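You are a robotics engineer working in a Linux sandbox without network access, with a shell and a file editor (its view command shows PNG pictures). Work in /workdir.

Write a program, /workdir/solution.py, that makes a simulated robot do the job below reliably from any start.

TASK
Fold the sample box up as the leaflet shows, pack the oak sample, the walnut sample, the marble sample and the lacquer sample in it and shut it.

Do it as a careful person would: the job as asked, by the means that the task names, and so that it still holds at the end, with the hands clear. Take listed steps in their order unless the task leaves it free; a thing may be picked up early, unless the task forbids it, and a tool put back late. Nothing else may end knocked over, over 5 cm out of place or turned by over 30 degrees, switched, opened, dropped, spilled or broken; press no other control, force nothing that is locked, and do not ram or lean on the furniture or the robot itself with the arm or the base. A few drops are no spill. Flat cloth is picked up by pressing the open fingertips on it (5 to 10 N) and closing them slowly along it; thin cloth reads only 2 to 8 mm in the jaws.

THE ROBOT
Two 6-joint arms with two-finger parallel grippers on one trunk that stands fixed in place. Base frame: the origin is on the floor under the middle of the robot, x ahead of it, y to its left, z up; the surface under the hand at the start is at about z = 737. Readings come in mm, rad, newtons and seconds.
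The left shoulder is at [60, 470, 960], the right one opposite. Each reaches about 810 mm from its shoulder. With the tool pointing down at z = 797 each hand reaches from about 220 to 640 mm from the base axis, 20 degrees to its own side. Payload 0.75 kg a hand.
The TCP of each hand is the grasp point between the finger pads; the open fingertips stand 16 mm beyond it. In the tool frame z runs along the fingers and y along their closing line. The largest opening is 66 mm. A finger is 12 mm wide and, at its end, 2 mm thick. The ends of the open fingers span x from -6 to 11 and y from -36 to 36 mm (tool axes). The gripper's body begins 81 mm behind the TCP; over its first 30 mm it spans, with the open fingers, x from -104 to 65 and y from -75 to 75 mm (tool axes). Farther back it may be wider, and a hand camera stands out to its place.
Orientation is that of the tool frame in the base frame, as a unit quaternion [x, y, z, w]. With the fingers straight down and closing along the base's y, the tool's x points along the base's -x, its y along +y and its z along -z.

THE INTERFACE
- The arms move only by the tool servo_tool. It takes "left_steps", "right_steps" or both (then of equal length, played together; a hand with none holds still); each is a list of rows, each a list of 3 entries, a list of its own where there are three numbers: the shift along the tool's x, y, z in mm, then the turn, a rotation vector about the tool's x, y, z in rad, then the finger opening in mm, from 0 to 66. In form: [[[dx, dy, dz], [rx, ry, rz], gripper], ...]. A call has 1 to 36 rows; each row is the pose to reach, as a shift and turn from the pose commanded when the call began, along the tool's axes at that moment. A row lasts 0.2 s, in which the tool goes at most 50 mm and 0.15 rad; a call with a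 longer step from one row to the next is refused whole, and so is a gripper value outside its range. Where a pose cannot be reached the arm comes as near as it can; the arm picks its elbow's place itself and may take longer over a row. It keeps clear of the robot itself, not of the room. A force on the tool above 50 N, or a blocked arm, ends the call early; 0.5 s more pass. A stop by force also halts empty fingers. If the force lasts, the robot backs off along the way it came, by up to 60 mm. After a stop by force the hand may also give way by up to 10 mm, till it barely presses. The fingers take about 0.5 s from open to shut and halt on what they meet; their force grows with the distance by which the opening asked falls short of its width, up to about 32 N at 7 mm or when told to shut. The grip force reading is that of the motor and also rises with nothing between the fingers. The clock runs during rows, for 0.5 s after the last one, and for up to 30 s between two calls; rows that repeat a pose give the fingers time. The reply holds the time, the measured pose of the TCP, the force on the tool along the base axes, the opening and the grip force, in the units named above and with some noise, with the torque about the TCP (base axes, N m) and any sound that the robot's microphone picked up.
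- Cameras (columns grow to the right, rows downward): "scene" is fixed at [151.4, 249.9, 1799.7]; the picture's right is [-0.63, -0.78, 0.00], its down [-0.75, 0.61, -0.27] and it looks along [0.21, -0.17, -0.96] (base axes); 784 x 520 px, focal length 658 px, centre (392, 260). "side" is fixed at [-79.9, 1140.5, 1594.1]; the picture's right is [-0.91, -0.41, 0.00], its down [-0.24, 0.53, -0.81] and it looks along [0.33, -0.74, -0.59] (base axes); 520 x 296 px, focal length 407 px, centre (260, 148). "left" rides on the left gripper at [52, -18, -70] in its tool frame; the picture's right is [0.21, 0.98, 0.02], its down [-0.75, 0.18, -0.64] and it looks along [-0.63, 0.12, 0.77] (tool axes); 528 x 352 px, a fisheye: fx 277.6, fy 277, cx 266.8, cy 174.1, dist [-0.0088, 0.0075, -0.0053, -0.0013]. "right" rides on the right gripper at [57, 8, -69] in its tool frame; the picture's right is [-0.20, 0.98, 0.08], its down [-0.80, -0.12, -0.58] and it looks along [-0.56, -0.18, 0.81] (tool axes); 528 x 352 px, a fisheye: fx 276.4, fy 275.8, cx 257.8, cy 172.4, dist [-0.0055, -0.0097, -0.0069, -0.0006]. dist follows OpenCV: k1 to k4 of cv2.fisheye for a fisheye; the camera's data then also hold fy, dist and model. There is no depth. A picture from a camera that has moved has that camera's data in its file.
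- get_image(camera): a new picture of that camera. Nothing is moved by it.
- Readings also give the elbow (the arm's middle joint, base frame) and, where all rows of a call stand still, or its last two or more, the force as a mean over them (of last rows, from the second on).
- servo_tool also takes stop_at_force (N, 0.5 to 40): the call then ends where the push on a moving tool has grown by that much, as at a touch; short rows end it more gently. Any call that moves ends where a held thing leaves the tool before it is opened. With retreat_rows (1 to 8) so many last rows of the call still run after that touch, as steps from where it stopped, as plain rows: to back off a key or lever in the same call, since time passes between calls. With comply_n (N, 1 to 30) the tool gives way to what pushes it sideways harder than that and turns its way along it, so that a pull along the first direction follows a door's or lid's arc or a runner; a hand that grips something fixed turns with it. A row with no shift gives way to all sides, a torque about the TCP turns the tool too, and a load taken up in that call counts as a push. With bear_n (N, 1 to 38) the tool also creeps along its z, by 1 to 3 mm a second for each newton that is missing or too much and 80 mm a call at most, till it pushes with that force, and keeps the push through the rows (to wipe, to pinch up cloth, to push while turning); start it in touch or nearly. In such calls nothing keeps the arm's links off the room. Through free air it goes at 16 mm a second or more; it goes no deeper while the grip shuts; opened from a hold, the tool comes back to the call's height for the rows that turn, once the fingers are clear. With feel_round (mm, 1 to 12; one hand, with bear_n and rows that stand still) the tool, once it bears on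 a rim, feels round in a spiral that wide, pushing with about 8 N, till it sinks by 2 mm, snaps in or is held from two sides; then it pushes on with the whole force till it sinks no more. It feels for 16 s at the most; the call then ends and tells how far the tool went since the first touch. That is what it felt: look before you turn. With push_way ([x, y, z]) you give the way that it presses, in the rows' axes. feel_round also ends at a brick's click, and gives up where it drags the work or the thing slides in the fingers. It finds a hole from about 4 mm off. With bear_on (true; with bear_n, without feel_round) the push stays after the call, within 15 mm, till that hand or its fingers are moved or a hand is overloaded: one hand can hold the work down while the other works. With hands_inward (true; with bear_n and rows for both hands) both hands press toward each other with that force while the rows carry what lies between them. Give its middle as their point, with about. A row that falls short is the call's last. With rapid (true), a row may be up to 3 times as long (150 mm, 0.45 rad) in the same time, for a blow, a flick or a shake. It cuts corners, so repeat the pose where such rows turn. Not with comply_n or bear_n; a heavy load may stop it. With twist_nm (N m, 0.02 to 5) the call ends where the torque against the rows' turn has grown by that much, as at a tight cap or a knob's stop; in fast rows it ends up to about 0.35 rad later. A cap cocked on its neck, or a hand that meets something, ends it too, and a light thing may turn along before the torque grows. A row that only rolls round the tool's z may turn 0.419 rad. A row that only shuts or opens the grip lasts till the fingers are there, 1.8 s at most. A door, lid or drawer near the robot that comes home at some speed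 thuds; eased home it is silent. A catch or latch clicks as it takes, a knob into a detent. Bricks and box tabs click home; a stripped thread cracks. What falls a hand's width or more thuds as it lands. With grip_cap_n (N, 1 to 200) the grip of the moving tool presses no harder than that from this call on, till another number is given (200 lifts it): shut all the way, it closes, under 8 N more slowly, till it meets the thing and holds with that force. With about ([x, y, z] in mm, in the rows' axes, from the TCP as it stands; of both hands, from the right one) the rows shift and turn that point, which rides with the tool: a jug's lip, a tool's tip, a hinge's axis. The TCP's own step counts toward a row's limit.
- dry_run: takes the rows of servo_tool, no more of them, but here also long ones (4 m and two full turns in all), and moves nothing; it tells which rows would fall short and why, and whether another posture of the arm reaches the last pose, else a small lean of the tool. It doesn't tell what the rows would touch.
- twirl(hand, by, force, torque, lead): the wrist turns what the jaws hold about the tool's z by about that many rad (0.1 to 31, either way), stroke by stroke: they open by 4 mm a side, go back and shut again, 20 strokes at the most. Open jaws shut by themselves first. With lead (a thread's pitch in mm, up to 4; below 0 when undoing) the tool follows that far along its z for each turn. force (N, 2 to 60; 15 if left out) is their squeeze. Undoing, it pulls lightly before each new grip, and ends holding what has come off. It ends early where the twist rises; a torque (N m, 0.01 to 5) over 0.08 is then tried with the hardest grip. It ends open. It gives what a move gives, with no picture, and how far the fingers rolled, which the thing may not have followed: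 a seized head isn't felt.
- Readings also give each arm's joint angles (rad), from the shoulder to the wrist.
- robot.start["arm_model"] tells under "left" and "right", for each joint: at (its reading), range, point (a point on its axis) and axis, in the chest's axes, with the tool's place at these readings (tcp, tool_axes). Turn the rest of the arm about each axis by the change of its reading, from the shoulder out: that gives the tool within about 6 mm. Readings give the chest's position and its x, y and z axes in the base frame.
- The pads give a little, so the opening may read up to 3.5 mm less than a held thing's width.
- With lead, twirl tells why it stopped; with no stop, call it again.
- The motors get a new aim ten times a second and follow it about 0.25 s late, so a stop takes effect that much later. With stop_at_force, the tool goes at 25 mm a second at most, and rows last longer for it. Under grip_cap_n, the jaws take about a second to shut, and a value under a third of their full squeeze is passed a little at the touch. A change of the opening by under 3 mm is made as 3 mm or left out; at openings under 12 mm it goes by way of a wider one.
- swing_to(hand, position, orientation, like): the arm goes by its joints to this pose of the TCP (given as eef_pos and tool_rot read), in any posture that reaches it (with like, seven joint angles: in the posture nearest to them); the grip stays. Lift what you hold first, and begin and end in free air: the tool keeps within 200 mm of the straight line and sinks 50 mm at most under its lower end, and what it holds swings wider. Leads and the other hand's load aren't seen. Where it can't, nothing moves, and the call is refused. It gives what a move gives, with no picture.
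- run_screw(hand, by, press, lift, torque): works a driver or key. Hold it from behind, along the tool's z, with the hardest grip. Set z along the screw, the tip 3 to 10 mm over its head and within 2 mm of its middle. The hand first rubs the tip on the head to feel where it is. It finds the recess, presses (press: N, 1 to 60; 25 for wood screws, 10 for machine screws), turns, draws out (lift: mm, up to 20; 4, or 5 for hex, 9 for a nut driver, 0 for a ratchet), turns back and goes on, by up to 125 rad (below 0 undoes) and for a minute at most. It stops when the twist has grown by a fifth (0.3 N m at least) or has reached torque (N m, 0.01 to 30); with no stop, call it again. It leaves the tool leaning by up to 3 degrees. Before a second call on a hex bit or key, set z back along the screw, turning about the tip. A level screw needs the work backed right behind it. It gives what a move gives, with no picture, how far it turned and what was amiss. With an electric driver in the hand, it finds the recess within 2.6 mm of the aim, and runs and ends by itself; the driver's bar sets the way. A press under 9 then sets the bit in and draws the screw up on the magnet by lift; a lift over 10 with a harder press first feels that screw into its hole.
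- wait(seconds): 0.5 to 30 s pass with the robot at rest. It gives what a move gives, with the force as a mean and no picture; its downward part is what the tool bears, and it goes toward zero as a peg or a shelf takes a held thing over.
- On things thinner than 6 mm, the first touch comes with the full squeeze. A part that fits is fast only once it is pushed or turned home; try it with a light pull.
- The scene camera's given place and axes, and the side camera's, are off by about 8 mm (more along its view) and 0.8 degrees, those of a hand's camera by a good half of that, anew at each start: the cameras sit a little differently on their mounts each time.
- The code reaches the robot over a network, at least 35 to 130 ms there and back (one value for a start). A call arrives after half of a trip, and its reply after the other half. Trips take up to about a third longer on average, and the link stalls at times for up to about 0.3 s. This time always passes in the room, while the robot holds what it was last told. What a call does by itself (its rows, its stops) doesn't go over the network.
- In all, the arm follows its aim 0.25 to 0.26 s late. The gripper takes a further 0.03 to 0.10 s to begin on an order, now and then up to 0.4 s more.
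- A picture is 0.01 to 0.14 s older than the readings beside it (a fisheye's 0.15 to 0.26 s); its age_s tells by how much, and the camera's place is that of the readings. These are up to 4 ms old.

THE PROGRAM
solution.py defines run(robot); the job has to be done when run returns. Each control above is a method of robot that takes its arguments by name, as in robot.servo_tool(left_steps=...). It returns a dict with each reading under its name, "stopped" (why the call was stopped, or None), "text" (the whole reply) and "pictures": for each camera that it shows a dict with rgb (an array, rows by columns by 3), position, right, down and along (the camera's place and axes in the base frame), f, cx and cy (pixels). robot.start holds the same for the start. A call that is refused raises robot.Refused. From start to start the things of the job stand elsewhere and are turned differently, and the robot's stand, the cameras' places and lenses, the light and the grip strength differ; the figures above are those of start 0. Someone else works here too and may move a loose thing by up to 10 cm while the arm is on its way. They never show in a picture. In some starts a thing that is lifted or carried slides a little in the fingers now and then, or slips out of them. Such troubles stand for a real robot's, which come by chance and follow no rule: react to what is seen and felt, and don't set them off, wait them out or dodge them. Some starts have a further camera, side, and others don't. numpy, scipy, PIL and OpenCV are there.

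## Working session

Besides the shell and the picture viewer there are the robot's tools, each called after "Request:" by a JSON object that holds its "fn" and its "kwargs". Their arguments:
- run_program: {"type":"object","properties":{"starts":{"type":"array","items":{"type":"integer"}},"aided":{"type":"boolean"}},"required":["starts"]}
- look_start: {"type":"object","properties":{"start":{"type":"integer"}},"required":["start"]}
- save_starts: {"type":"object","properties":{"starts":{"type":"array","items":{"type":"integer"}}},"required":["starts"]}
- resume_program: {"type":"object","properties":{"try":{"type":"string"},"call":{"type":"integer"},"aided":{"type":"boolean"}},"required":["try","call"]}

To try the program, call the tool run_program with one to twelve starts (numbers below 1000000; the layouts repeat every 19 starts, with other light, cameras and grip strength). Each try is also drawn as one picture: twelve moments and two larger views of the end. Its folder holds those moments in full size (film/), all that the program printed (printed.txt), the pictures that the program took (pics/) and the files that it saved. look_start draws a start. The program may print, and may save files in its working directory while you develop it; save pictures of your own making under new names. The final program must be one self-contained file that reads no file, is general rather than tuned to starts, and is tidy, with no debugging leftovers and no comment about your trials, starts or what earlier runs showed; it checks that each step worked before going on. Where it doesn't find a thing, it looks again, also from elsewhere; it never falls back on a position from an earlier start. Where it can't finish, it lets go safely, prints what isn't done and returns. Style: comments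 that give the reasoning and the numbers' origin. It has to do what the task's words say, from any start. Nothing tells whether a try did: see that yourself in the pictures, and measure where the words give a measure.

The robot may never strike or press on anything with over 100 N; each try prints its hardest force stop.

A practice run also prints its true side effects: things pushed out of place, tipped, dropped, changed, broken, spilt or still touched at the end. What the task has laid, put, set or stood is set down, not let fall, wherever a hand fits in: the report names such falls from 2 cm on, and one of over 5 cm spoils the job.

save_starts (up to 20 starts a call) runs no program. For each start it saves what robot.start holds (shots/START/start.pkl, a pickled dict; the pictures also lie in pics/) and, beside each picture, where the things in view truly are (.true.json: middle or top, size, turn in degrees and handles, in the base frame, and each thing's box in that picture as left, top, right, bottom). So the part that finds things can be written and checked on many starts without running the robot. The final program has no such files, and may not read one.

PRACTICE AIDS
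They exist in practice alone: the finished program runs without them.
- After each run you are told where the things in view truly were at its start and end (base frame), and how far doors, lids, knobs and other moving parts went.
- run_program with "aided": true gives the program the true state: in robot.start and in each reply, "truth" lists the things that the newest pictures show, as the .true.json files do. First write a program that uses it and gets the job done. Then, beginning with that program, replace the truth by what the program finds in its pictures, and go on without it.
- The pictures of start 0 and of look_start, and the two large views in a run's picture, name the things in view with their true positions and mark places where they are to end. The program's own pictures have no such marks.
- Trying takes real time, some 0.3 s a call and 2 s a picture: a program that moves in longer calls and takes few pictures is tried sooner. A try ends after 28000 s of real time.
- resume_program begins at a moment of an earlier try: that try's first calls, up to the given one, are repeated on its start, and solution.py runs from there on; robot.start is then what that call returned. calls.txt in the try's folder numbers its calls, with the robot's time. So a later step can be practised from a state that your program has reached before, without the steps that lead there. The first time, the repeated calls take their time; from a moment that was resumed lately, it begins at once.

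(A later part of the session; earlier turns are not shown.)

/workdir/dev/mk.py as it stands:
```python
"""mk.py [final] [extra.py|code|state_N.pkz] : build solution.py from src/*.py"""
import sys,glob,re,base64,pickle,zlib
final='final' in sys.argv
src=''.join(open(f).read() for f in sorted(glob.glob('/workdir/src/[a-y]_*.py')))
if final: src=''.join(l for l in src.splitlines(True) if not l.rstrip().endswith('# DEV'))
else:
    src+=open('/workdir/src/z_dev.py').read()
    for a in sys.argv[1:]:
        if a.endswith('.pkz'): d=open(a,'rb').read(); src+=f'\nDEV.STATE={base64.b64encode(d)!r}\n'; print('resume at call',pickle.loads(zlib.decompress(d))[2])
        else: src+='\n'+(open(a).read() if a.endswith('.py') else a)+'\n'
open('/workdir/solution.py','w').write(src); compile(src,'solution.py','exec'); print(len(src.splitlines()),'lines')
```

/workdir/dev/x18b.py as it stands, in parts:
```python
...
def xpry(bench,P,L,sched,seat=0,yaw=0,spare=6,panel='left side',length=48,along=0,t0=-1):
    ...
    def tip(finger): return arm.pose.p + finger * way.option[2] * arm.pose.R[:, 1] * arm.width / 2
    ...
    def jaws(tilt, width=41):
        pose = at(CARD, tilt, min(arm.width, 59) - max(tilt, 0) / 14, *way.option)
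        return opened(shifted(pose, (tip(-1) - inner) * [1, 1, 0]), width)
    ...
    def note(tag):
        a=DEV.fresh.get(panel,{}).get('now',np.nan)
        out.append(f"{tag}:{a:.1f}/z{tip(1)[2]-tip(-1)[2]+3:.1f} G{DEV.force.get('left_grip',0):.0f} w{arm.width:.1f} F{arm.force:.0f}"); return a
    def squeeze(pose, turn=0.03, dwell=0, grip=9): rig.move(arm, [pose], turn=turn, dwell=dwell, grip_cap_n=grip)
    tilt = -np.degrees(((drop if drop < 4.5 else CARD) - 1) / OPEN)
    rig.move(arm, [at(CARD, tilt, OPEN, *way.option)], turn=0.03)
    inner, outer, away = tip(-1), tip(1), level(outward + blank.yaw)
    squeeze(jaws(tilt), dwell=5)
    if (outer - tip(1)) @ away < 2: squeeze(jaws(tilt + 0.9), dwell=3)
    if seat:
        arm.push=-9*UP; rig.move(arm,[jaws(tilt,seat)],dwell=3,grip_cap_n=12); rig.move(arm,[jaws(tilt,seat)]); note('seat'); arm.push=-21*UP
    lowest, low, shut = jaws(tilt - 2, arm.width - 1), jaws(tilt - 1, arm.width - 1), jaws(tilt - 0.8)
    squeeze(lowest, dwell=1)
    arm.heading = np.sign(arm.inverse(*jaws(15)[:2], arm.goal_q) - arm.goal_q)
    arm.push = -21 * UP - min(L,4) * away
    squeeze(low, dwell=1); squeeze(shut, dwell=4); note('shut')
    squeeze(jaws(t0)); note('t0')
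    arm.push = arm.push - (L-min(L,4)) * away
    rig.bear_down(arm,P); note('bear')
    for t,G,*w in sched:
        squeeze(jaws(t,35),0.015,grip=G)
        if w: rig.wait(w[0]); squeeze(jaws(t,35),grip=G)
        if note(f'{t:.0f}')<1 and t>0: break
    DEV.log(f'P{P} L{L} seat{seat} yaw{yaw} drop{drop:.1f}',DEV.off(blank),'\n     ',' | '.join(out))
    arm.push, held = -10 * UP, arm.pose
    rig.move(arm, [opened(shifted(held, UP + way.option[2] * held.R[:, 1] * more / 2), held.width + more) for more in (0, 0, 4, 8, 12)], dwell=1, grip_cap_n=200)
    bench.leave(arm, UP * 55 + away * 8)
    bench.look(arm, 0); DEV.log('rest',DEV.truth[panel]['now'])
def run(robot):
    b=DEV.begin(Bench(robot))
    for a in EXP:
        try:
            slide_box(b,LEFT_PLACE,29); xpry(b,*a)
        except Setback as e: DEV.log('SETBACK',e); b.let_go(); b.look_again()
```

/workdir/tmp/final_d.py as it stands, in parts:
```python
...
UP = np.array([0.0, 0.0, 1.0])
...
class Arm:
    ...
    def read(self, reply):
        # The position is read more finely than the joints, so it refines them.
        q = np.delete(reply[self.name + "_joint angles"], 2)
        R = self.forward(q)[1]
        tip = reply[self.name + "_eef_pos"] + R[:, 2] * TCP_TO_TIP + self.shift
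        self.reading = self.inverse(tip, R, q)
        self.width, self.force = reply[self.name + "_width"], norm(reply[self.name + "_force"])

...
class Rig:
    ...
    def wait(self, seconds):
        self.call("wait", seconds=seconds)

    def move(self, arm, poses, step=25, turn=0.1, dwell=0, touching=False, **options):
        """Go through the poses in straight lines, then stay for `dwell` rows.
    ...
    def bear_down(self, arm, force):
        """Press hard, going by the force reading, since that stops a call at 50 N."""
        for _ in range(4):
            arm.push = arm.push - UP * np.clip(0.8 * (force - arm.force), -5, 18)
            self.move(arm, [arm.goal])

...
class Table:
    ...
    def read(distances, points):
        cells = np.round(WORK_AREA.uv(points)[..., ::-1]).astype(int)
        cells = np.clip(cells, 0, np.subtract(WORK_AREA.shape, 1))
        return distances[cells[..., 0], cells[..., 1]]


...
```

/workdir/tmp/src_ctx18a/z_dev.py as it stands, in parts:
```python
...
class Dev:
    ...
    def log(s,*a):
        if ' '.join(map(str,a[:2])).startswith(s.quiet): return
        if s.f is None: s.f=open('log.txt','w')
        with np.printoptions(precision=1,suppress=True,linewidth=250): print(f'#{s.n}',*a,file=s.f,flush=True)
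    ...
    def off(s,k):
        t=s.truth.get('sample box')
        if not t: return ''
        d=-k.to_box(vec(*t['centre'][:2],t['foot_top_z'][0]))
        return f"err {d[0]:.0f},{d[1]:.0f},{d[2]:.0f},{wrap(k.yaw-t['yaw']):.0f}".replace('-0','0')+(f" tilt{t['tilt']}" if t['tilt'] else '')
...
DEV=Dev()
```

```bash
cd /workdir && cat src/a_core.py
```

```text
"""Fold the sample box, pack the four samples in it and shut it.

The blank lies loose and its creases spring back, so it is first slid to where both
arms reach it: one hand holds it down while the other bends a panel past its place.
The hand cameras are calibrated on the flat blank, and after every step a hinged
model of the blank is fitted to their pictures to see what the step achieved.

Lengths are in mm, forces in N, joint angles in rad and all other angles in degrees.
The box frame has its origin on the table under the middle of the box's floor, with
y toward the lid and z up.
"""
import re
from collections import namedtuple
from functools import lru_cache
from itertools import product

import cv2
import numpy as np
from scipy import ndimage
from scipy.optimize import linear_sum_assignment
from scipy.spatial.distance import cdist
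from scipy.spatial.transform import Rotation


class Setback(Exception):
    """A step did not go as planned; it may be tried again after a new look."""


class OutOfReach(Setback):
    """No hand can do a step with the things where they are."""


class GiveUp(Exception):
    """The job cannot be finished."""


# ---------------------------------------------------------------- geometry

UP = np.array([0.0, 0.0, 1.0])

# A pose of a hand: the point midway between its fingertips, its axes, its opening.
Pose = namedtuple("Pose", "p R width")


def vec(*values):
    return np.array(values, float)


def norm(v):
    return np.linalg.norm(v, axis=-1)


def cos_sin(angle):
    return vec(np.cos(np.radians(angle)), np.sin(np.radians(angle)))


def level(angle):
    """The horizontal unit vector with that bearing."""
    return vec(*cos_sin(angle), 0)


def bearing(v):
    return np.degrees(np.arctan2(v[1], v[0]))


def wrap(angle):
    return (angle + 180) % 360 - 180


def about(axis, radians):
    """Rotation about the coordinate axis 0, 1 or 2."""
    j, k = (axis + 1) % 3, (axis + 2) % 3
    R = np.eye(3)
    R[j, j] = R[k, k] = np.cos(radians)
    R[k, j] = np.sin(radians)
    R[j, k] = -R[k, j]
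    return R


def rot_x(angle):
    return about(0, np.radians(angle))


def rot_y(angle):
    return about(1, np.radians(angle))


def rot_z(angle):
    return about(2, np.radians(angle))


def from_rotvec(v):
    return cv2.Rodrigues(np.asarray(v, float))[0]


def to_rotvec(R):
    return Rotation.from_matrix(R).as_rotvec()


def tipped(toward, angle):
    """Rotation that tips the vertical over by `angle` toward a bearing."""
    return rot_z(toward) @ rot_y(angle) @ rot_z(-toward)


def hand_axes(closing, lean=0, tilt=0, flip=1):
    """Axes of a hand that points down and closes along the bearing `closing`.

    `tilt` tips the hand's body away from that bearing, `lean` tips it sideways
    (both fingertips stay level), and `flip` = -1 turns it half round.
    """
    down = np.array([[0, flip, 0], [flip, 0, 0], [0, 0, -1.0]])
    return rot_z(closing) @ rot_y(-tilt) @ rot_x(-lean) @ down


def shifted(pose, shift):
    return pose._replace(p=pose.p + shift)


def swung(pose, pivot, R):
    return Pose(pivot + R @ (pose.p - pivot), R @ pose.R, pose.width)


def opened(pose, width):
    return pose._replace(width=width)


def between(start, poses, step, turn):
    """The poses with others filled in, at most `step` mm and `turn` rad apart."""
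    filled = []
    for end in poses:
        swing = to_rotvec(start.R.T @ end.R)
        count = int(np.ceil(max(norm(end.p - start.p) / step, norm(swing) / turn, 1)))
        for part in np.arange(1, count + 1) / count:
            filled.append(Pose(start.p + (end.p - start.p) * part,
                               start.R @ from_rotvec(swing * part), end.width))
        start = end
    return filled


# ---------------------------------------------------------------- one arm

# Link lengths, the kink of the upper arm and the joint ranges, from the arm model.
UPPER_ARM, FOREARM, WRIST_TO_TIP, KINK = 305.85, 300.0, 215.7, 0.19595
JOINT_LOW = vec(-3.054, -1.815, 0.035, -3.054, -1.8326, -3.054)
JOINT_HIGH = vec(3.054, 1.2217, 3.107, 3.054, 2.199, 3.054)
TCP_TO_TIP, OPEN = 16.0, 66.0
# How the soft joints lag their command, identified from commands and readings:
# stiffness (N m/rad), sag per N m of gravity, and the dead band of friction (rad).
STIFFNESS = vec(200, 300, 400, 75, 100, 30)
SAG = vec(0, -0.0028, -0.0018, -0.0135, -0.0026, 0)
DEAD_BAND = vec(0.0027, 0.0095, 0.0072, 0.0018, 0.0033, 0.004)
DEAD_BAND_PER_LOAD = vec(0, 0.00125, 0, 0, 0, 0)
# Balls that cover the hand, measured in pictures of it: tool x, tool y (a finger's
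# from its pad), height above the fingertips, radius.
FINGER_BALLS = [(0, 2, 5, 6), (0, 5, 20, 12), (0, 10, 45, 19), (0, 12, 75, 26)]
BODY_BALLS = ([(0, y, 107, 27) for y in (-54, -20, 20, 54)]
              + [(0, 0, height, 40) for height in (145, 185, 216)]
              + [(58, 0, 97, 25), (-55, 0, 135, 33), (-80, 0, 135, 33)])


class Arm:
    """Kinematics of one arm, and what has to be commanded to get it somewhere.

    `q` are true joint angles: the readings plus the calibrated `offset`.
    """

    def __init__(self, name, reply):
        self.name = name
        self.side = 1 if name == "left" else -1
        self.signs = vec(-self.side, 1, 1, -self.side, 1, -self.side)
        self.shoulder = vec(60, 470 * self.side, reply["chest position"][2])
        # Calibration: joint offsets, shift of the shoulder, error of the camera mount.
        self.offset, self.shift, self.mount = np.zeros(6), np.zeros(3), np.zeros(6)
        self.drift = np.zeros(3)  # from where the hand is to where the robot takes it to be
        self.push = np.zeros(3)  # force that the fingertips are to exert
        self.read(reply)
        self.start_over(min(self.width, OPEN))

    def read(self, reply):
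        # The position is read more finely than the joints, so it refines them.
        q = np.delete(reply[self.name + "_joint angles"], 2)
        R = self.forward(q)[1]
        tip = reply[self.name + "_eef_pos"] + R[:, 2] * TCP_TO_TIP + self.shift
        self.reading = self.inverse(tip, R, q)
        self.width, self.force = reply[self.name + "_width"], norm(reply[self.name + "_force"])

    @property
    def q(self):
        return self.reading + self.offset

    @property
    def pose(self):
        return Pose(*self.forward(self.q), self.width)

    def stopped(self):
        """After a stop the robot commands the place where the arm is, sag included."""
        self.command = self.reading + self.lead(self.q, 0)
        self.command_known = False

    def start_over(self, width):
        """Take the place where the arm is as its goal."""
        self.stopped()
        self.goal_q, self.goal = self.q, opened(self.pose, width)
        self.heading, self.trim = np.zeros(6), np.zeros(6)

    def chain(self, q):
        """Shoulder, elbow, wrist, the tool's axes and the six joint axes."""
        a = q * self.signs
        waist = about(2, a[0])
        fore = waist @ about(1, a[1] + a[2] - np.pi / 2)
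        rolled = fore @ about(0, a[3])
        R = (rolled @ about(1, a[4]) @ about(0, a[5]))[:, ::-1] * [-1, 1, 1]
        shoulder = self.shoulder + self.shift
        elbow = shoulder + waist @ about(1, a[1] + KINK)[:, 2] * UPPER_ARM
        axes = vec(waist[:, 2], waist[:, 1], waist[:, 1], fore[:, 0], rolled[:, 1], R[:, 2])
        return shoulder, elbow, elbow + fore[:, 0] * FOREARM, R, axes * self.signs[:, None]

    def forward(self, q):
        wrist, R = self.chain(q)[2:4]
        return wrist + R[:, 2] * WRIST_TO_TIP, R

    def inverse(self, p, R, near):
        """Joint angles for a pose: of the two wrist postures, the one nearer `near`."""
        wrist = p - R[:, 2] * WRIST_TO_TIP - self.shoulder - self.shift
        a, b = UPPER_ARM, FOREARM
        span = np.clip(norm(wrist), 20, a + b - 1e-3)
        upper = (np.arctan2(norm(wrist[:2]), wrist[2])
                 - np.arccos((a * a + span * span - b * b) / (2 * a * span)))
        bend = np.pi - np.arccos((a * a + b * b - span * span) / (2 * a * b))
        waist = np.arctan2(wrist[1], wrist[0])
        fore = about(2, waist) @ about(1, upper + bend - np.pi / 2)
        M = fore.T @ (R * [-1, 1, 1])[:, ::-1]
        postures = []
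        for k in (1, -1):
            q = self.signs * vec(waist, upper - KINK, bend + KINK,
                                 np.arctan2(k * M[1, 0], -k * M[2, 0]),
                                 k * np.arccos(np.clip(M[0, 0], -1, 1)),
                                 np.arctan2(k * M[0, 1], k * M[0, 2]))
            postures.append(near + (q - near + np.pi) % (2 * np.pi) - np.pi)
        return min(postures, key=lambda q: abs(q - near).sum())

    def posture(self, pose):
        """Joint angles for a pose, with the forearm not rolled much past a quarter turn."""
        q = self.inverse(pose.p, pose.R, vec(0.8, 0.8, 1, 0, 0.3, 0))
        other = q * [1, 1, 1, 1, -1, 1] - np.sign(q) * [0, 0, 0, np.pi, 0, np.pi]
        return min(q, other, key=lambda q: abs(q[3]) + 0.66 * (q[4] < 0))

    def lead(self, q, heading):
        """How far the command must lie ahead of q, for joints going by `heading`."""
        shoulder, elbow, wrist, R, axes = self.chain(q)
        pivots = vec(shoulder, shoulder, elbow, wrist, wrist, wrist)
        load = np.zeros(6)
        for mass, middle, carriers in ((0.8, 0.3 * shoulder + 0.7 * elbow, 2),
                                       (0.85, 0.3 * elbow + 0.7 * wrist, 3),
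                                       (0.9, wrist + R[:, 2] * 90, 5)):
            lever = middle - pivots
            torque = (axes[:, 1] * lever[:, 0] - axes[:, 0] * lever[:, 1]) * mass * 9.81e-3
            load[:carriers] += torque[:carriers]
        return load * SAG + heading * (DEAD_BAND + abs(load) * DEAD_BAND_PER_LOAD)

    def jacobian(self, q):
        """How the fingertips move with each joint, in m/rad."""
        shoulder, elbow, wrist, R, axes = self.chain(q)
        return np.cross(axes, wrist + R[:, 2] * WRIST_TO_TIP
                        - vec(shoulder, shoulder, elbow, wrist, wrist, wrist)) / 1000

    def command_for(self, q):
        """The command that brings the joints to q while the tips exert `push`."""
        give = self.jacobian(q) @ self.push / STIFFNESS
        return q - self.offset + self.lead(q, self.heading) + self.trim + give

    def digs_in(self, q, motion):
        """Whether tips that are held back from a level motion press down about as hard as they push."""
        J = self.jacobian(q)
        force = np.linalg.solve(J.T / STIFFNESS @ J, motion)
        return -force[2] > 0.95 * force @ motion / norm(motion)

    def tcp(self, command):
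        """The TCP's pose for a command, as the robot itself reckons it."""
        p, R = self.forward(command)
        return p - self.shift - R[:, 2] * TCP_TO_TIP, R

    def steps(self, rows):
        """Joint commands with openings as servo_tool's argument."""
        p0, R0 = self.tcp(self.command)
        poses = [(*self.tcp(command), float(np.clip(width, 0, OPEN))) for command, width in rows]
        return {self.name + "_steps": [[(R0.T @ (p - p0)).tolist(), to_rotvec(R0.T @ R).tolist(), width]
                                       for p, R, width in poses]}

    def balls(self, q, width):
        """Rows of x, y, z, radius that cover the hand and the forearm."""
        _, elbow, wrist, R, _ = self.chain(q)
        hand = vec(*[(x, k * (width / 2 + y), height, radius)
                     for x, y, height, radius in FINGER_BALLS for k in (1, -1)], *BODY_BALLS)
        hand[:, 2] = WRIST_TO_TIP - hand[:, 2]
        hand[:, :3] = wrist + hand[:, :3] @ R.T
        forearm = np.full((6, 4), 55.0)
        forearm[:, :3] = wrist + np.outer(np.arange(1, 7) / 6, elbow - wrist)
        return np.vstack([hand, forearm])

    def drawn_in(self, pose):
        """The pose, drawn toward the shoulder if the wrist would be out of reach."""
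        wrist = pose.p - pose.R[:, 2] * WRIST_TO_TIP - self.shoulder
        reach = np.sqrt(592 ** 2 - wrist[2] ** 2) - 0.15 * max(wrist[2], 0)
        return shifted(pose, -wrist * [1, 1, 0] * max(0, 1 - reach / norm(wrist[:2])))


def gap(balls, others):
    """The least distance between two sets of balls."""
    if not len(balls) or not len(others):
        return np.inf
    return (cdist(balls[:, :3], others[:, :3]) - balls[:, 3:] - others[:, 3]).min()


# ---------------------------------------------------------------- moving both arms

# The platform that carries the arms overhangs the table: front edge, underside, top.
PLATFORM_X, PLATFORM_LOW, PLATFORM_HIGH = 192.0, 773.0, 833.0
TABLE_Z = 737.0  # as told, to within 10 mm; the calibration finds the true height
NO_BALLS = np.zeros((0, 4))

# A checked way for one arm. `margin` is the room to spare, in mm or their like.
Way = namedtuple("Way", "arm make option poses q balls margin cost")


class Rig:
    """Plans and sends the motions of the two arms."""

    def __init__(self, robot):
        self.robot = robot
        self.left, self.right = self.arms = [Arm(name, robot.start) for name in ("left", "right")]
        self.obstacles = NO_BALLS  # the leaflet's stand
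        self.table_z = TABLE_Z
        self.clicks = 0

    def other(self, arm):
        return self.right if arm is self.left else self.left

    def call(self, control, **arguments):
        try:
            reply = getattr(self.robot, control)(**arguments)
        except self.robot.Refused as refusal:
            raise Setback(f"{control} was refused: {refusal}") from None
        if control not in ("get_image", "dry_run"):
            for arm in self.arms:
                arm.read(reply)
        self.clicks += reply["text"].count("click")
        DEV.reply(control, reply)  # DEV
        return reply

    def wait(self, seconds):
        self.call("wait", seconds=seconds)

    def move(self, arm, poses, step=25, turn=0.1, dwell=0, touching=False, **options):
        """Go through the poses in straight lines, then stay for `dwell` rows.

        In free air, what the arm falls short by is trimmed off its next commands.
        """
        poses = between(arm.goal, poses, step, turn)
        free = not (touching or arm.push.any())
        q, moved_from, rows = arm.goal_q, (arm.q if free else arm.goal_q.copy()), []
        for pose in poses + poses[-1:] * dwell:
            q = arm.inverse(pose.p, pose.R, q)
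            if (np.any(q - arm.offset < JOINT_LOW + 0.02) or np.any(q - arm.offset > JOINT_HIGH - 0.02)
                    or norm(arm.forward(q)[0] - pose.p) > 1):
                raise OutOfReach(f"the {arm.name} arm does not reach {pose.p.round()}")
            moving = abs(q - moved_from) > 0.0015
            arm.heading[moving] = np.sign(q - moved_from)[moving]
            moved_from[moving] = q[moving]
            rows.append((arm.command_for(q), pose.width))
        arm.goal_q, arm.goal = q, poses[-1]
        before = arm.q
        self.send(arm, rows, 42 if free else 12, options)
        DEV.moved(arm, free)  # DEV
        if free:
            # A joint that has stayed stuck beyond its goal tells nothing.
            tells = (abs(arm.q - before) > 0.002) | ((q - arm.q) * arm.heading > 0)
            arm.trim += 0.6 * tells * np.clip(q - arm.q, -0.01, 0.01)

    def send(self, arm, rows, longest, options):
        """Send joint commands as servo rows, each within the limits for a row."""
        while rows:
            split, last = [], arm.command
            for command, width in rows:
                (p0, R0), (p1, R1) = arm.tcp(last), arm.tcp(command)
                count = int(np.ceil(max(norm(p1 - p0) / longest, norm(to_rotvec(R0.T @ R1)) / 0.135,
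                                        abs(command - last).max() / 0.16, 1) - 1e-3))
                split += [(last + (command - last) * k / count, width) for k in range(1, count + 1)]
                last = command
            reply = self.call("servo_tool", **arm.steps(split[:36]), **options)
            (arm.command, width), rows = split[:36][-1], split[36:]
            other = self.other(arm)
            if "held thing left" in reply["text"]:
                # Card that slides in the jaws ends a call too; callers check the opening.
                # A stop resets both hands' commands, so the other has to take up its push anew.
                arm.stopped()
                other.stopped()
                if other.push.any():
                    self.move(other, [other.goal])
                row = re.search(r"in row (\d+)", reply["text"])
                rows = split[(int(row.group(1)) if row else len(split[:36])) - 1:]
            elif reply["stopped"] or "out of reach" in reply["text"]:
                arm.start_over(width)
                other.stopped()
                raise Setback(f"the {arm.name} arm was stopped: {reply['stopped'] or 'out of reach'}")

    def settle(self, arm):
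        """In free air, close in on the goal until it is met to about a millimetre."""
        for _ in range(3):
            if norm(arm.pose.p - arm.goal.p) > 1.2:
                self.move(arm, [arm.goal])
        if norm(arm.pose.p - arm.goal.p) > 6:
            arm.trim[:] = 0
            raise Setback(f"something is in the {arm.name} hand's way")

    def insist(self, arm, along=None):
        """Against springy card the arm gives by about 2 mm a newton: push to make that up.

        With `along`, only what is missing in that direction counts.
        """
        for _ in range(2):
            short = arm.goal.p - arm.pose.p
            if along is not None:
                short = along * (along @ short)
            if norm(short) > 1.2:
                arm.push = arm.push + np.clip(0.7 * short, -4, 4)
                self.move(arm, [arm.goal])

    def bear_down(self, arm, force):
        """Press hard, going by the force reading, since that stops a call at 50 N."""
        for _ in range(4):
            arm.push = arm.push - UP * np.clip(0.8 * (force - arm.force), -5, 18)
            self.move(arm, [arm.goal])

    def pin_command(self, arm):
        """Rows count from the last command, which only swing_to sets outright."""
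        if not arm.command_known:
            arm.trim[:] = 0
            command = arm.command_for(arm.goal_q)
            p, R = arm.tcp(command)
            try:
                self.call("swing_to", hand=arm.name, position=p.tolist(),
                          orientation=Rotation.from_matrix(R).as_quat().tolist(),
                          like=np.insert(command, 2, 0).tolist())
            except Setback:
                return  # refused this near the other arm, so the estimate has to do for one more move
            arm.command, arm.command_known = command, True

    def room(self, balls):
        """Distance of balls from the platform, the obstacles and, fingers excepted, the table.

        The large balls keep farther from the table: the gripper's motor has corners.
        """
        x, _, z, radius = balls.T
        beyond = np.maximum([x - PLATFORM_X, np.maximum(z - PLATFORM_HIGH, PLATFORM_LOW - z)], 0)
        return min((np.hypot(*beyond) - radius).min(), gap(balls, self.obstacles),
                   (z - radius - 14 * (radius > 30))[radius > 20].min() - self.table_z)

    def ways(self, arm, make, options, cost=lambda *option: 0, avoid=NO_BALLS):
        """The options for which the arm can go through the poses `make(*option)`."""
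        found = []
        for option in options:
            poses = make(*option)
            q = first = arm.posture(poses[0])
            margin, balls = np.inf, []
            for pose in poses:
                last, q = q, arm.inverse(pose.p, pose.R, q)
                # Keep off the joints' ends, the stretched elbow and the straight wrist.
                margin = min(margin, 200 * (min(*(q - JOINT_LOW), *(JOINT_HIGH - q)) - 0.05),
                             200 * (q[2] - 0.4), 200 * (q[4] * np.sign(first[4]) - 0.15),
                             40 * (1.2 - abs(q[3] - last[3])))
                if margin < 0:
                    break
                balls.append(arm.balls(q, pose.width))
            else:
                balls = np.vstack(balls)
                # The balls are up to 10 mm larger than what they cover.
                margin = min(margin, self.room(balls) + 10, gap(balls, avoid) + 3)
                if margin > 0:
                    found.append(Way(arm, make, option, poses, first, balls, margin, cost(*option)))
        return found

    def apart(self, arm, balls, others):
        """The gap between an arm and the other: the true one, or that which the robot reckons."""
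        return min(gap(balls, others), gap(balls, others + np.r_[self.other(arm).drift - arm.drift, -4]))

    def clearance(self, way):
        """The way's margin, with the other arm where it now is."""
        other = self.other(way.arm)
        return min(way.margin, self.apart(way.arm, way.balls, other.balls(other.q, other.width)) + 10)

    @staticmethod
    def merit(way, margin):
        """Room counts up to 25 mm; beyond, what is cheap and needs little turning wins."""
        return min(margin, 25) - way.cost - 0.5 * abs(way.q - way.arm.goal_q)[3:].sum()

    def best(self, ways, purpose):
        if not ways:
            raise OutOfReach(f"no hand reaches to {purpose}")
        way = max(ways, key=lambda way: self.merit(way, self.clearance(way)))
        DEV.log("plan", purpose, way.arm.name, way.option, round(way.margin), round(self.clearance(way)))  # DEV
        return way

    def travel(self, arm, pose, near, avoid):
        """Go to a pose by the joints, as directly as the things to `avoid` allow."""
        self.pin_command(arm)
        other = self.other(arm)
        end = arm.inverse(pose.p, pose.R, near)
        lowest = min(arm.goal.p[2], pose.p[2])

        def raised(pose, q, rise, aside):
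            pose = arm.drawn_in(shifted(pose, vec(0, aside * arm.side, rise)))
            return np.clip(arm.inverse(pose.p, pose.R, q), JOINT_LOW + 0.1, JOINT_HIGH - 0.1)

        routes = []
        for rise, aside in ((0, 0), (50, 0), (120, 0), (50, 100), (150, 150)):
            knots = [arm.goal_q, end]
            if rise:
                knots[1:1] = [raised(arm.goal, arm.goal_q, rise, aside), raised(pose, end, rise, aside)]
            route = np.vstack([np.linspace(a, b, int(abs(b - a).max() / 0.09) + 2)[1:]
                               for a, b in zip(knots, knots[1:])])
            poses = [Pose(*arm.forward(q), pose.width) for q in route]
            # The fingers take up to five rows to shut.
            balls = np.vstack([arm.balls(q, max(pose.width, arm.width * (row < 5))) for row, q in enumerate(route)])
            dip = lowest - min(step.p[2] for step in poses)
            apart = self.apart(arm, balls, other.balls(other.q, other.width))
            rooms = np.minimum([apart, self.room(balls), gap(balls, avoid), 25 - dip], 15)
            if apart < 35:  # the robot has its own idea of the arms' shape
                rows = [(arm.command_for(q), pose.width) for q in route[::len(route) // 36 + 1]]
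                rooms[0] -= 100 * ("short" in self.call("dry_run", **arm.steps(rows))["text"])
            routes.append((rooms.sum() - 0.02 * rise, rooms.min(), poses))
            if rooms.min() > 11:
                break
        _, room, poses = max(routes, key=lambda route: route[0])
        if room < 5: DEV.log("tight travel", arm.name, [round(r[0]) - 45 for r in routes])  # DEV
        if room < -15:
            raise Setback(f"the {arm.name} arm finds no free way")
        self.move(arm, poses, step=40, turn=0.13, dwell=1)
```

```bash
cd /workdir && ls runs | tail -12; for d in runs/14[23]*; do echo "== $d"; grep -v "look\|plan" $d/log.txt | cut -c1-420 | head -24; done
```

```text
139_start4003
139_start4004
139_start4005
139_start4006
139_start4007
139_start4008
139_start4009
140_start4005
140_start4009
141_start4009
142_start4005
143_start4005
== runs/142_start4005
#202 P38 L4 G12 t0=-1 drop7.3 err -20,5,1,0 
      shut:0.2/z0.6 G8 w49.4 F21 | t0:1.5/z1.9 G7 w47.8 F20 | bear:1.4/z1.9 G8 w47.8 F37 | grip:1.7/z2.2 G10 w47.7 F37 | 2:4.4/z4.4 G10 w47.6 F38 | 5:7.2/z6.7 G10 w47.5 F39 | 8:9.7/z8.9 G10 w47.5 F40 | 11:12.6/z11.2 G9 w47.3 F39 | 14:0.0/z11.7 G0 w39.3 F38
#227 P38 L0 G12 t0=-1 drop2.6 err -1,3,1,0 
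      shut:0.3/z1.2 G7 w53.2 F23 | t0:1.3/z2.0 G7 w53.0 F21 | bear:1.2/z2.1 G7 w53.0 F36 | grip:1.2/z2.1 G10 w53.0 F36 | 2:4.0/z4.4 G10 w52.9 F37 | 5:7.2/z7.0 G10 w52.6 F38 | 8:10.5/z9.9 G10 w52.5 F40 | 11:0.0/z10.1 G0 w40.3 F37
#253 P38 L2 G9 t0=-1 drop2.4 err -4,3,1,0 
      shut:0.3/z0.9 G7 w54.0 F20 | t0:1.5/z1.9 G8 w53.8 F21 | bear:1.4/z2.0 G7 w53.8 F38 | grip:1.3/z1.9 G7 w53.8 F39 | 2:4.2/z4.3 G7 w53.7 F36 | 5:7.4/z6.9 G7 w53.6 F39 | 8:10.6/z9.8 G6 w53.4 F40 | 11:0.1/z10.0 G0 w40.6 F34
#280 P38 L0 G16 t0=-1 drop2.3 err 0,2,1,0 
      shut:0.1/z1.4 G7 w53.4 F20 | t0:1.1/z2.3 G7 w53.3 F21 | bear:0.9/z2.2 G7 w53.3 F34 | grip:1.0/z2.3 G13 w51.4 F37 | 2:3.9/z4.6 G16 w46.1 F39 | 5:6.4/z6.6 G15 w45.9 F37 | 8:9.1/z9.0 G16 w46.0 F40 | 11:11.8/z11.1 G15 w45.9 F40 | 14:2.9/z12.6 G0 w42.2 F35
#304 P38 L2 G7 t0=-1 drop2.3 err -3,1,1,0 
      shut:0.0/z1.0 G6 w51.4 F20 | t0:1.2/z2.1 G6 w51.2 F20 | bear:1.2/z2.2 G6 w51.2 F39 | grip:1.0/z2.0 G6 w51.2 F39 | 2:4.0/z4.6 G6 w51.2 F38 | 5:6.7/z6.8 G5 w51.1 F40 | 8:0.1/z8.2 G0 w41.3 F38
== runs/143_start4005
#200 P38 L2 seat0 yaw15 drop8.0 err -5,0,1,-1 
      shut:0.2/z0.7 G9 w49.8 F22 | t0:1.9/z2.2 G8 w49.7 F21 | bear:1.9/z2.2 G8 w49.7 F37 | -1:1.8/z2.2 G10 w49.5 F36 | 2:3.9/z4.4 G9 w49.1 F38 | 5:0.3/z6.1 G1 w38.7 F34
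#206 rest 0.2
#223 P38 L2 seat0 yaw-25 drop7.4 err -6,4,1,2 
      shut:0.0/z0.8 G6 w49.4 F19 | t0:1.0/z2.0 G5 w49.1 F20 | bear:0.1/z2.0 G6 w48.2 F34 | -1:0.1/z2.0 G9 w48.2 F37 | 2:-0.0/z3.7 G1 w35.9 F35
#229 rest -0.0
#263 P38 L2 seat46 yaw0 drop2.9 err -13,7,1,0 
      seat:0.5/z1.6 G8 w50.4 F17 | shut:-0.0/z1.1 G7 w46.5 F20 | t0:1.1/z2.0 G6 w46.4 F21 | bear:1.2/z2.3 G6 w46.4 F37 | -1:1.2/z2.3 G10 w46.3 F36 | 2:3.8/z4.4 G13 w46.1 F34 | 5:6.6/z6.7 G13 w46.1 F35 | 8:9.6/z9.1 G16 w46.0 F38 | 11:12.6/z11.5 G19 w45.8 F39 | 14:15.3/z13.7 G20 w45.8 F38 | 14:15.5/z13.7 G19 w45.8 F39 | 14:15.6/z13.7 G17 w45.8 F38 | 14:15.5/z13.8 G14 w45.8 F39 | 14:15.4/z13.9 G10 w45.8 F39
#269 rest 2.5
#288 P38 L2 seat0 yaw0 drop2.6 err -6,4,1,0 
      shut:2.1/z0.7 G7 w52.9 F20 | t0:3.5/z1.9 G6 w52.8 F19 | bear:3.3/z1.9 G6 w52.8 F36 | -1:3.2/z1.8 G10 w52.6 F37 | 2:6.2/z4.3 G9 w52.6 F37 | 6:10.8/z8.0 G10 w52.0 F41
#294 rest 4.3
```

```bash
cd /workdir && cat src/g_run.py; grep -n "pry(" src/*.py
```

```text
# ---------------------------------------------------------------- the job

def refine_calibration(bench):
    """Add close views of the blank where the hands will work on it."""
    bench.survey([(-130, 220, 0), (0, 300, 70), (200, 230, -60)])


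# What to do, where the box has to be for it, and how.
STEPS = [
    ("find the blank and the samples", None, take_stock),
    ("calibrate the hands", LEFT_PLACE, refine_calibration),
    *[(f"fold the {side}", LEFT_PLACE, fold_side, side) for side in SIDES],
    *[(f"fold the {ear}", LEFT_PLACE, fold_ear, ear) for ear in ("right back ear", "left back ear")],
    ("calibrate the hands again", RIGHT_PLACE, refine_calibration),
    *[(f"fold the {ear}", RIGHT_PLACE, fold_ear, ear) for ear in ("right front ear", "left front ear")],
    ("fold and lock the front wall", RIGHT_PLACE, fold_front),
    ("raise the back wall", RIGHT_PLACE, raise_back_wall),
    ("fold the right wing", RIGHT_PLACE, fold_in_jaws, "right wing", (120, 266), 96, 86),
    ("fold the left wing", RIGHT_PLACE, fold_in_jaws, "left wing", (-120, 266), 96, 86),
    ("fold the flap", RIGHT_PLACE, fold_in_jaws, "flap", (0, 318), 68, 55, 25),
    *[(f"pack the {name} sample", None, pack, name) for name in SAMPLE_COLOURS],
    ("shut the box", None, shut_lid),
]
TRIES = 12


def attempt(bench, place, step, *arguments):
    """Do a step; after a setback let go, see how the box stands and try again."""
    leeway = 25
    for count in range(TRIES):
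        bench.setbacks = count
        try:
            if count:
                bench.let_go()
                if bench.table:
                    bench.look_again()
            if count % 4 == 3:  # someone may have moved a sample into the way
                for name in list(bench.samples):
                    sight_sample(bench, name)
            if place:
                slide_box(bench, place, leeway)
            return step(bench, *arguments)
        except Setback as setback:
            DEV.log("SETBACK", setback)  # DEV
            if DEV.give_up(setback): raise GiveUp(setback)  # DEV
            if count == TRIES - 1:
                raise GiveUp(setback) from None
            leeway = 10 if count % 3 == 2 else 25
            if place and isinstance(setback, OutOfReach):  # the box has to come closer, even if it juts out more
                leeway, place = 0, place._replace(inset=max(place.inset - 3, -10))


def run(robot):
    bench = Bench(robot)
    bench = DEV.begin(bench)  # DEV
    for index, (what, *how) in enumerate(STEPS):
        if DEV.step(bench, index, what): continue  # DEV
        try:
            attempt(bench, *how)
        except GiveUp as reason:
            print(f"Could not {what}: {reason}.")
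            break  # DEV
            print("Not done:", "; ".join(entry[0] for entry in STEPS[index:]))
            break
    try:
        bench.let_go()
    except Setback as setback:
        print(f"The hands could not be drawn back: {setback}.")
src/e_fold.py:23:def pry(bench, arm, panel, length, places, height):
src/e_fold.py:115:    pry(bench, arm, side, 48, (0, 30, -30, 60, -60), 16)
src/e_fold.py:229:    pry(bench, arm, "inner wall", 46.5, (0,), 12)
```

```bash
cd /workdir && python3 - <<'E'
s=open('dev/x18b.py').read()
s=s.replace("""    if seat:
        arm.push=-9*UP; rig.move(arm,[jaws(tilt,seat)],dwell=3,grip_cap_n=12); rig.move(arm,[jaws(tilt,seat)]); note('seat'); arm.push=-21*UP
    lowest, low, shut = jaws(tilt - 2, arm.width - 1), jaws(tilt - 1, arm.width - 1), jaws(tilt - 0.8)
    squeeze(lowest, dwell=1)
""","""    note('first')
    w0=min(arm.width-1,seat or 99)
    lowest, low, shut = jaws(tilt - 2, w0), jaws(tilt - 1, w0), jaws(tilt - 0.8)
    squeeze(lowest, dwell=1); note('lowest')
""")
s=s.replace("""        if w: rig.wait(w[0]); squeeze(jaws(t,35),grip=G)
""","""        if w: rig.bear_down(arm,w[0])
""")
open('dev/x19.py','w').write(s)
E
python3 dev/mk.py runs/140_start4005/state_2.pkz dev/x19.py "S=[(-1,11),(2,13),(5,15),(8,18),(11,20),(14,21),(18,21,36),(23,21),(28,20,32),(35,18),(42,18)];EXP=[(37,2,S,47.5),(37,4,S,47.5),(37,2,S,47.5),(37,0,S,47.5)]"
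```

```text
resume at call 182
2808 lines
```

Request:
{"fn": "resume_program", "kwargs": {"try": "140_start4005", "call": 182, "aided": true}}

```text
start 4005: the program ran to its end; ended at 814 s after 291 calls; force stops 0; side effects: none; picture: runs/144_start4005/film.png
truly, at the start (base frame, mm): sample box middle [472.0, 234.0, 736.0], turned 2.0 degrees; oak sample middle [567.0, -74.0, 744.0], turned 161.0 degrees; sample box inside top [472.0, 236.0, 737.0], turned 2.0 degrees; walnut sample middle [350.0, -78.0, 744.0], turned -57.0 degrees; marble sample middle [543.0, -199.0, 744.0], turned 155.0 degrees; lacquer sample middle [465.0, -111.0, 744.0], turned -110.0 degrees; sample box left front ear middle [362.0, 117.0, 736.0], turned to -0.0 degrees (shut 90.0, open 0.0); sample box left side middle [357.0, 229.0, 736.0], turned to 0.0 degrees (shut 90.0, open 0.0); sample box front wall middle [477.0, 123.0, 736.0], turned to -0.0 degrees (shut 90.0, open 0.0); sample box wall top middle [478.0, 96.0, 736.0], turned to -0.0 degrees (shut 90.0, open 0.0); sample box inner wall middle [479.0, 69.0, 736.0], turned to 0.0 degrees (shut 90.0, open 0.0); sample box left back ear middle [352.0, 339.0, 736.0], turned to 0.0 degrees (shut 90.0, open 0.0); sample box right front ear middle [592.0, 126.0, 736.0], turned to -0.0 degrees (shut 90.0, open 0.0); sample box back wall middle [468.0, 345.0, 736.0], turned to -0.0 degrees (shut 90.0, open 0.0); sample box right side middle [588.0, 239.0, 736.0], turned to 0.0 degrees (shut 90.0, open 0.0); sample box right back ear middle [583.0, 349.0, 736.0], turned to 0.0 degrees (shut 90.0, open 0.0)
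truly, at the end (base frame, mm): sample box middle [419.0, 72.0, 736.0], turned -1.0 degrees; oak sample middle [593.0, -308.0, 744.0], turned 106.0 degrees; sample box inside top [419.0, 74.0, 738.0], turned -1.0 degrees; walnut sample middle [263.0, -260.0, 744.0], turned -45.0 degrees; marble sample middle [551.0, -218.0, 744.0], turned 116.0 degrees; lacquer sample middle [494.0, -298.0, 744.0], turned -67.0 degrees; sample box right back ear middle [537.0, 180.0, 736.0], turned to 0.0 degrees (shut 90.0, open 0.0); sample box back wall middle [422.0, 183.0, 736.0], turned to -0.0 degrees (shut 90.0, open 0.0); sample box right side middle [535.0, 69.0, 736.0], turned to 0.0 degrees (shut 90.0, open 0.0); sample box left back ear middle [315.0, 185.0, 755.0], turned to 0.0 degrees (shut 90.0, open 0.0); sample box right lid wing middle [530.0, 289.0, 736.0], turned to 0.0 degrees (shut 90.0, open 0.0); sample box lid middle [424.0, 288.0, 736.0], turned to 0.0 degrees (shut 90.0, open 0.0); sample box left side middle [312.0, 74.0, 755.0], turned to 51.0 degrees (shut 90.0, open 0.0); sample box front wall middle [417.0, -39.0, 736.0], turned to 0.1 degrees (shut 90.0, open 0.0); sample box right front ear middle [532.0, -43.0, 736.0], turned to 0.0 degrees (shut 90.0, open 0.0); sample box left lid wing middle [318.0, 294.0, 736.0], turned to 0.0 degrees (shut 90.0, open 0.0)
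truly, parts that move: sample box left front ear turns from 90 (shut) to 0 (open) degrees: -0 at the start, -0 to -0 on the way, 0 at the end; sample box left side turns from 90 (shut) to 0 (open) degrees: 0 at the start, 0 to 92.8 on the way, 51 at the end; sample box front wall turns from 90 (shut) to 0 (open) degrees: -0 at the start, -0 to 0.1 on the way, 0.1 at the end; sample box wall top turns from 90 (shut) to 0 (open) degrees: -0 at the start, -0 to -0 on the way, 0 at the end; sample box inner wall turns from 90 (shut) to 0 (open) degrees: 0 at the start, 0 to 0 on the way, -0 at the end; sample box left back ear turns from 90 (shut) to 0 (open) degrees: 0 at the start, 0 to 0 on the way, 0 at the end; sample box right front ear turns from 90 (shut) to 0 (open) degrees: -0 at the start, -0 to -0 on the way, 0 at the end; sample box back wall turns from 90 (shut) to 0 (open) degrees: -0 at the start, -0 to 0.1 on the way, -0 at the end
```

```bash
cd /workdir && grep -v "look\|plan" runs/144*/log.txt | cut -c1-620
```

```text
#208 !! servo_tool stopped in row 6 (left hand): the held thing left the tool; the commanded pose is now the measured one
#216 P37 L2 seat47.5 yaw0 drop7.5 err -30,15,1,0 
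      first:0.0/z1.3 G6 w50.4 F20 | lowest:-0.0/z0.2 G0 w47.3 F13 | shut:-0.0/z0.8 G8 w46.5 F19 | t0:1.3/z2.0 G7 w46.4 F21 | bear:1.4/z2.1 G8 w46.4 F36 | -1:1.5/z2.3 G10 w46.3 F37 | 2:3.9/z4.1 G13 w46.1 F39 | 5:7.0/z6.7 G12 w46.1 F39 | 8:9.8/z9.0 G16 w46.0 F40 | 11:12.4/z11.1 G20 w45.9 F41 | 14:15.2/z13.3 G19 w45.8 F41 | 18:18.9/z16.2 G16 w45.2 F36 | 23:3.5/z15.0 G0 w32.4 F37 | 28:4.5/z17.4 G0 w31.7 F35 | 35:4.5/z20.4 G0 w31.5 F40 | 42:4.5/z23.0 G0 w30.9 F40
#223 rest 4.5
#223 goal [404.   76.  735.1] 0
#234   pushed True [ 133. -131.] to [401.  77.] -3 lag 2,-2,1 push 0,0,-8 w22.4 F13 err 27,-21,1,2 
#239 goal [404.   76.  735.1] 0
#250   pushed False [ 73. 328.] to [399.  80.] -3 lag 0,0,0 push 0,0,0 w65.5 F11 err 2,0,0,-3 
#255 goal [404.   76.  735.1] 0
#262   pushed False [ -87. -174.] to [403.  78.] -2 lag -2,0,0 push 0,0,0 w66.0 F10 err -5,-2,1,-1 
#300 SETBACK the left arm does not reach [338.  69. 752.]
#301 !! servo_tool stopped in row 5 (left hand): the held thing left the tool; the commanded pose is now the measured one
#315 goal [404.  76. 735.] 0
#327   pushed True [ 133. -131.] to [403.  89.] -2 lag 1,-4,1 push 0,0,-8 w22.2 F10 err 44,-34,1,3 
#332 goal [404.  76. 735.] 0
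#345   pushed False [-17. 336.] to [407.  71.] -1 lag -1,1,-1 push 0,0,0 w65.7 F11 err -1,23,1,-4 
#376 !! servo_tool stopped in row 1 (left hand): the held thing left the tool; the commanded pose is now the measured one
#378 !! servo_tool stopped in row 6 (left hand): the held thing left the tool; the commanded pose is now the measured one
#385 SETBACK the left arm does not reach [331.  63. 748.]
#398 goal [404.   76.  735.2] 0
#409   pushed True [ 133. -131.] to [402.  81.] -2 lag 1,-2,0 push 0,0,-8 w22.4 F13 err 34,-26,1,2 
#414 goal [404.   76.  735.2] 0
#426   pushed False [ 74. 323.] to [401.  81.] -2 lag 0,0,0 push 0,0,0 w65.7 F11 err 3,1,1,-3 
#467 P37 L0 seat47.5 yaw0 drop7.6 err -10,10,1,0 
      first:39.8/z1.5 G3 w42.6 F19 | lowest:39.4/z0.4 G0 w42.2 F13 | shut:39.8/z0.9 G1 w42.2 F21 | t0:41.5/z2.1 G0 w42.1 F23 | bear:41.7/z2.3 G0 w42.2 F34 | -1:50.0/z2.3 G4 w36.5 F36 | 2:53.4/z3.9 G2 w35.9 F35 | 5:56.9/z5.8 G0 w35.6 F36 | 8:60.8/z7.6 G0 w34.8 F40 | 11:63.8/z9.3 G0 w34.7 F41 | 14:66.8/z10.9 G0 w34.5 F43 | 18:71.1/z13.3 G0 w34.2 F35 | 23:75.4/z15.6 G0 w33.9 F40 | 28:80.5/z18.4 G0 w33.7 F31 | 35:86.3/z21.6 G0 w33.5 F35 | 42:92.8/z24.6 G0 w33.1 F35
#473 rest 51.0
```

```bash
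cd /workdir && python3 - <<'E'
s=open('dev/x19.py').read()
s=s.replace("""F{arm.force:.0f}"); return a""","""F{arm.force:.0f} t{(tip(-1)-inner)@away:.0f} {DEV.off(blank)[4:].rsplit(',',2)[0]}"); return a""")
s=s.replace("    out=[]\n","    out=DEV.out=[]\n")
s=s.replace("DEV.log('SETBACK',e);","DEV.log('SETBACK',e,' | '.join(getattr(DEV,'out',[])));")
s=s.replace("        try:\n            slide_box","        if DEV.truth['left side']['now']>15: break\n        try:\n            slide_box")
open('dev/x19.py','w').write(s)
E
python3 dev/mk.py runs/140_start4005/state_2.pkz dev/x19.py "S=[(-1,11),(2,13),(5,15),(8,18),(11,20),(14,22),(18,24),(23,24),(28,22,34),(35,18),(40,18)];EXP=[(36,2,S,47.5),(36,0,S,47.5),(36,4,S,47.5)]"
```

```text
resume at call 182
2809 lines
```

Request:
{"fn": "resume_program", "kwargs": {"try": "140_start4005", "call": 182, "aided": true}}

```text
start 4005: the program ran to its end; ended at 505 s after 105 calls; force stops 0; side effects: none; picture: runs/145_start4005/film.png
truly, at the start (base frame, mm): sample box middle [472.0, 234.0, 736.0], turned 2.0 degrees; oak sample middle [567.0, -74.0, 744.0], turned 161.0 degrees; sample box inside top [472.0, 236.0, 737.0], turned 2.0 degrees; walnut sample middle [350.0, -78.0, 744.0], turned -57.0 degrees; marble sample middle [543.0, -199.0, 744.0], turned 155.0 degrees; lacquer sample middle [465.0, -111.0, 744.0], turned -110.0 degrees; sample box left front ear middle [362.0, 117.0, 736.0], turned to -0.0 degrees (shut 90.0, open 0.0); sample box left side middle [357.0, 229.0, 736.0], turned to 0.0 degrees (shut 90.0, open 0.0); sample box front wall middle [477.0, 123.0, 736.0], turned to -0.0 degrees (shut 90.0, open 0.0); sample box wall top middle [478.0, 96.0, 736.0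], turned to -0.0 degrees (shut 90.0, open 0.0); sample box inner wall middle [479.0, 69.0, 736.0], turned to 0.0 degrees (shut 90.0, open 0.0); sample box left back ear middle [352.0, 339.0, 736.0], turned to 0.0 degrees (shut 90.0, open 0.0); sample box right front ear middle [592.0, 126.0, 736.0], turned to -0.0 degrees (shut 90.0, open 0.0); sample box back wall middle [468.0, 345.0, 736.0], turned to -0.0 degrees (shut 90.0, open 0.0); sample box right side middle [588.0, 239.0, 736.0], turned to 0.0 degrees (shut 90.0, open 0.0); sample box right back ear middle [583.0, 349.0, 736.0], turned to 0.0 degrees (shut 90.0, open 0.0)
truly, at the end (base frame, mm): sample box middle [420.0, 67.0, 736.0], turned 1.0 degrees; oak sample middle [593.0, -308.0, 744.0], turned 106.0 degrees; sample box inside top [420.0, 69.0, 738.0], turned 1.0 degrees; walnut sample middle [263.0, -260.0, 744.0], turned -45.0 degrees; marble sample middle [551.0, -218.0, 744.0], turned 116.0 degrees; lacquer sample middle [494.0, -298.0, 744.0], turned -67.0 degrees; sample box back wall middle [419.0, 178.0, 736.0], turned to -0.0 degrees (shut 90.0, open 0.0); sample box right side middle [536.0, 69.0, 736.0], turned to -0.0 degrees (shut 90.0, open 0.0); sample box right back ear middle [534.0, 179.0, 736.0], turned to 0.0 degrees (shut 90.0, open 0.0); sample box left side middle [306.0, 66.0, 743.0], turned to 18.0 degrees (shut 90.0, open 0.0); sample box left back ear middle [305.0, 176.0, 743.0], turned to 0.0 degrees (shut 90.0, open 0.0); sample box front wall middle [422.0, -44.0, 736.0], turned to 0.1 degrees (shut 90.0, open 0.0); sample box lid middle [418.0, 284.0, 736.0], turned to -0.0 degrees (shut 90.0, open 0.0); sample box right front ear middle [537.0, -44.0, 736.0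], turned to 0.0 degrees (shut 90.0, open 0.0); sample box wall top middle [422.0, -71.0, 736.0], turned to 0.0 degrees (shut 90.0, open 0.0); sample box right lid wing middle [523.0, 288.0, 736.0], turned to 0.0 degrees (shut 90.0, open 0.0)
truly, parts that move: sample box left front ear turns from 90 (shut) to 0 (open) degrees: -0 at the start, -0 to -0 on the way, 0 at the end; sample box left side turns from 90 (shut) to 0 (open) degrees: 0 at the start, 0 to 43.1 on the way, 18 at the end; sample box front wall turns from 90 (shut) to 0 (open) degrees: -0 at the start, -0 to 0.1 on the way, 0.1 at the end; sample box wall top turns from 90 (shut) to 0 (open) degrees: -0 at the start, -0 to -0 on the way, 0 at the end; sample box inner wall turns from 90 (shut) to 0 (open) degrees: 0 at the start, 0 to 0 on the way, -0 at the end; sample box left back ear turns from 90 (shut) to 0 (open) degrees: 0 at the start, 0 to 0 on the way, 0 at the end; sample box right front ear turns from 90 (shut) to 0 (open) degrees: -0 at the start, -0 to -0 on the way, 0 at the end; sample box back wall turns from 90 (shut) to 0 (open) degrees: -0 at the start, -0 to 0.1 on the way, -0 at the end
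```

```bash
cd /workdir && grep -v "look\|plan" runs/145*/log.txt | cut -c1-820
```

```text
#204 !! servo_tool stopped in row 6 (left hand): the held thing left the tool; the commanded pose is now the measured one
#212 P36 L2 seat47.5 yaw0 drop7.6 err -34,14,1,0 
      first:0.2/z1.5 G8 w51.0 F23 t4 -5,2 | lowest:-0.0/z0.2 G0 w47.5 F13 t7 -6,2 | shut:0.1/z0.8 G7 w46.5 F20 t5 -8,3 | t0:1.3/z2.0 G7 w46.4 F20 t4 -9,3 | bear:1.4/z2.0 G7 w46.4 F35 t4 -9,3 | -1:1.3/z2.0 G10 w46.4 F35 t4 -9,3 | 2:4.3/z4.4 G12 w46.1 F36 t4 -9,3 | 5:7.0/z6.7 G12 w46.1 F39 t4 -9,3 | 8:9.6/z8.8 G16 w46.0 F38 t4 -10,4 | 11:12.3/z11.0 G20 w45.9 F37 t2 -11,4 | 14:15.1/z13.3 G19 w45.8 F39 t0 -13,5 | 18:18.4/z16.0 G18 w45.4 F40 t-3 -16,5 | 23:2.0/z14.9 G0 w32.4 F42 t-3 -17,6 | 28:2.9/z17.7 G0 w32.4 F31 t-9 -22,9 | 35:2.9/z20.5 G0 w31.9 F38 t-15 -28,11 | 40:2.9/z22.5 G0 w31.5 F40 t-21 -34,14
#219 rest 2.9
#219 goal [404.  76. 735.] 0
#228   pushed False [140.  73.] to [402.  72.] 0 lag 0,-1,0 push 0,0,0 w66.0 F13 err 32,-5,0,-3 
#233 goal [404.  76. 735.] 0
#245   pushed False [ -48. -191.] to [403.  76.] -0 lag 1,1,1 push 0,0,0 w66.0 F11 err -2,-12,0,0 
#281 P36 L0 seat47.5 yaw0 drop7.7 err -18,10,1,0 
      first:3.1/z1.5 G6 w56.2 F24 t3 -2,1 | lowest:2.1/z0.2 G1 w48.8 F12 t9 -3,1 | shut:3.1/z1.0 G7 w47.7 F21 t9 -4,2 | t0:4.3/z2.0 G7 w47.7 F21 t9 -4,2 | bear:4.5/z2.1 G6 w47.6 F34 t8 -4,2 | -1:4.5/z2.2 G10 w47.5 F34 t8 -4,2 | 2:7.2/z4.4 G11 w46.7 F37 t9 -4,2 | 5:9.8/z6.7 G14 w46.0 F37 t10 -4,2 | 8:12.6/z8.9 G16 w45.8 F36 t10 -4,2 | 11:15.6/z11.3 G19 w45.5 F38 t10 -4,2 | 14:18.4/z13.5 G18 w45.2 F39 t10 -4,2 | 18:22.2/z16.3 G18 w45.2 F41 t9 -5,2 | 23:26.7/z19.7 G17 w45.1 F41 t8 -6,3 | 28:32.0/z23.4 G19 w44.9 F34 t4 -9,5 | 35:38.7/z27.5 G17 w44.1 F38 t1 -13,7 | 40:43.1/z30.3 G17 w44.1 F40 t-4 -18,10
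#287 rest 18.0
```

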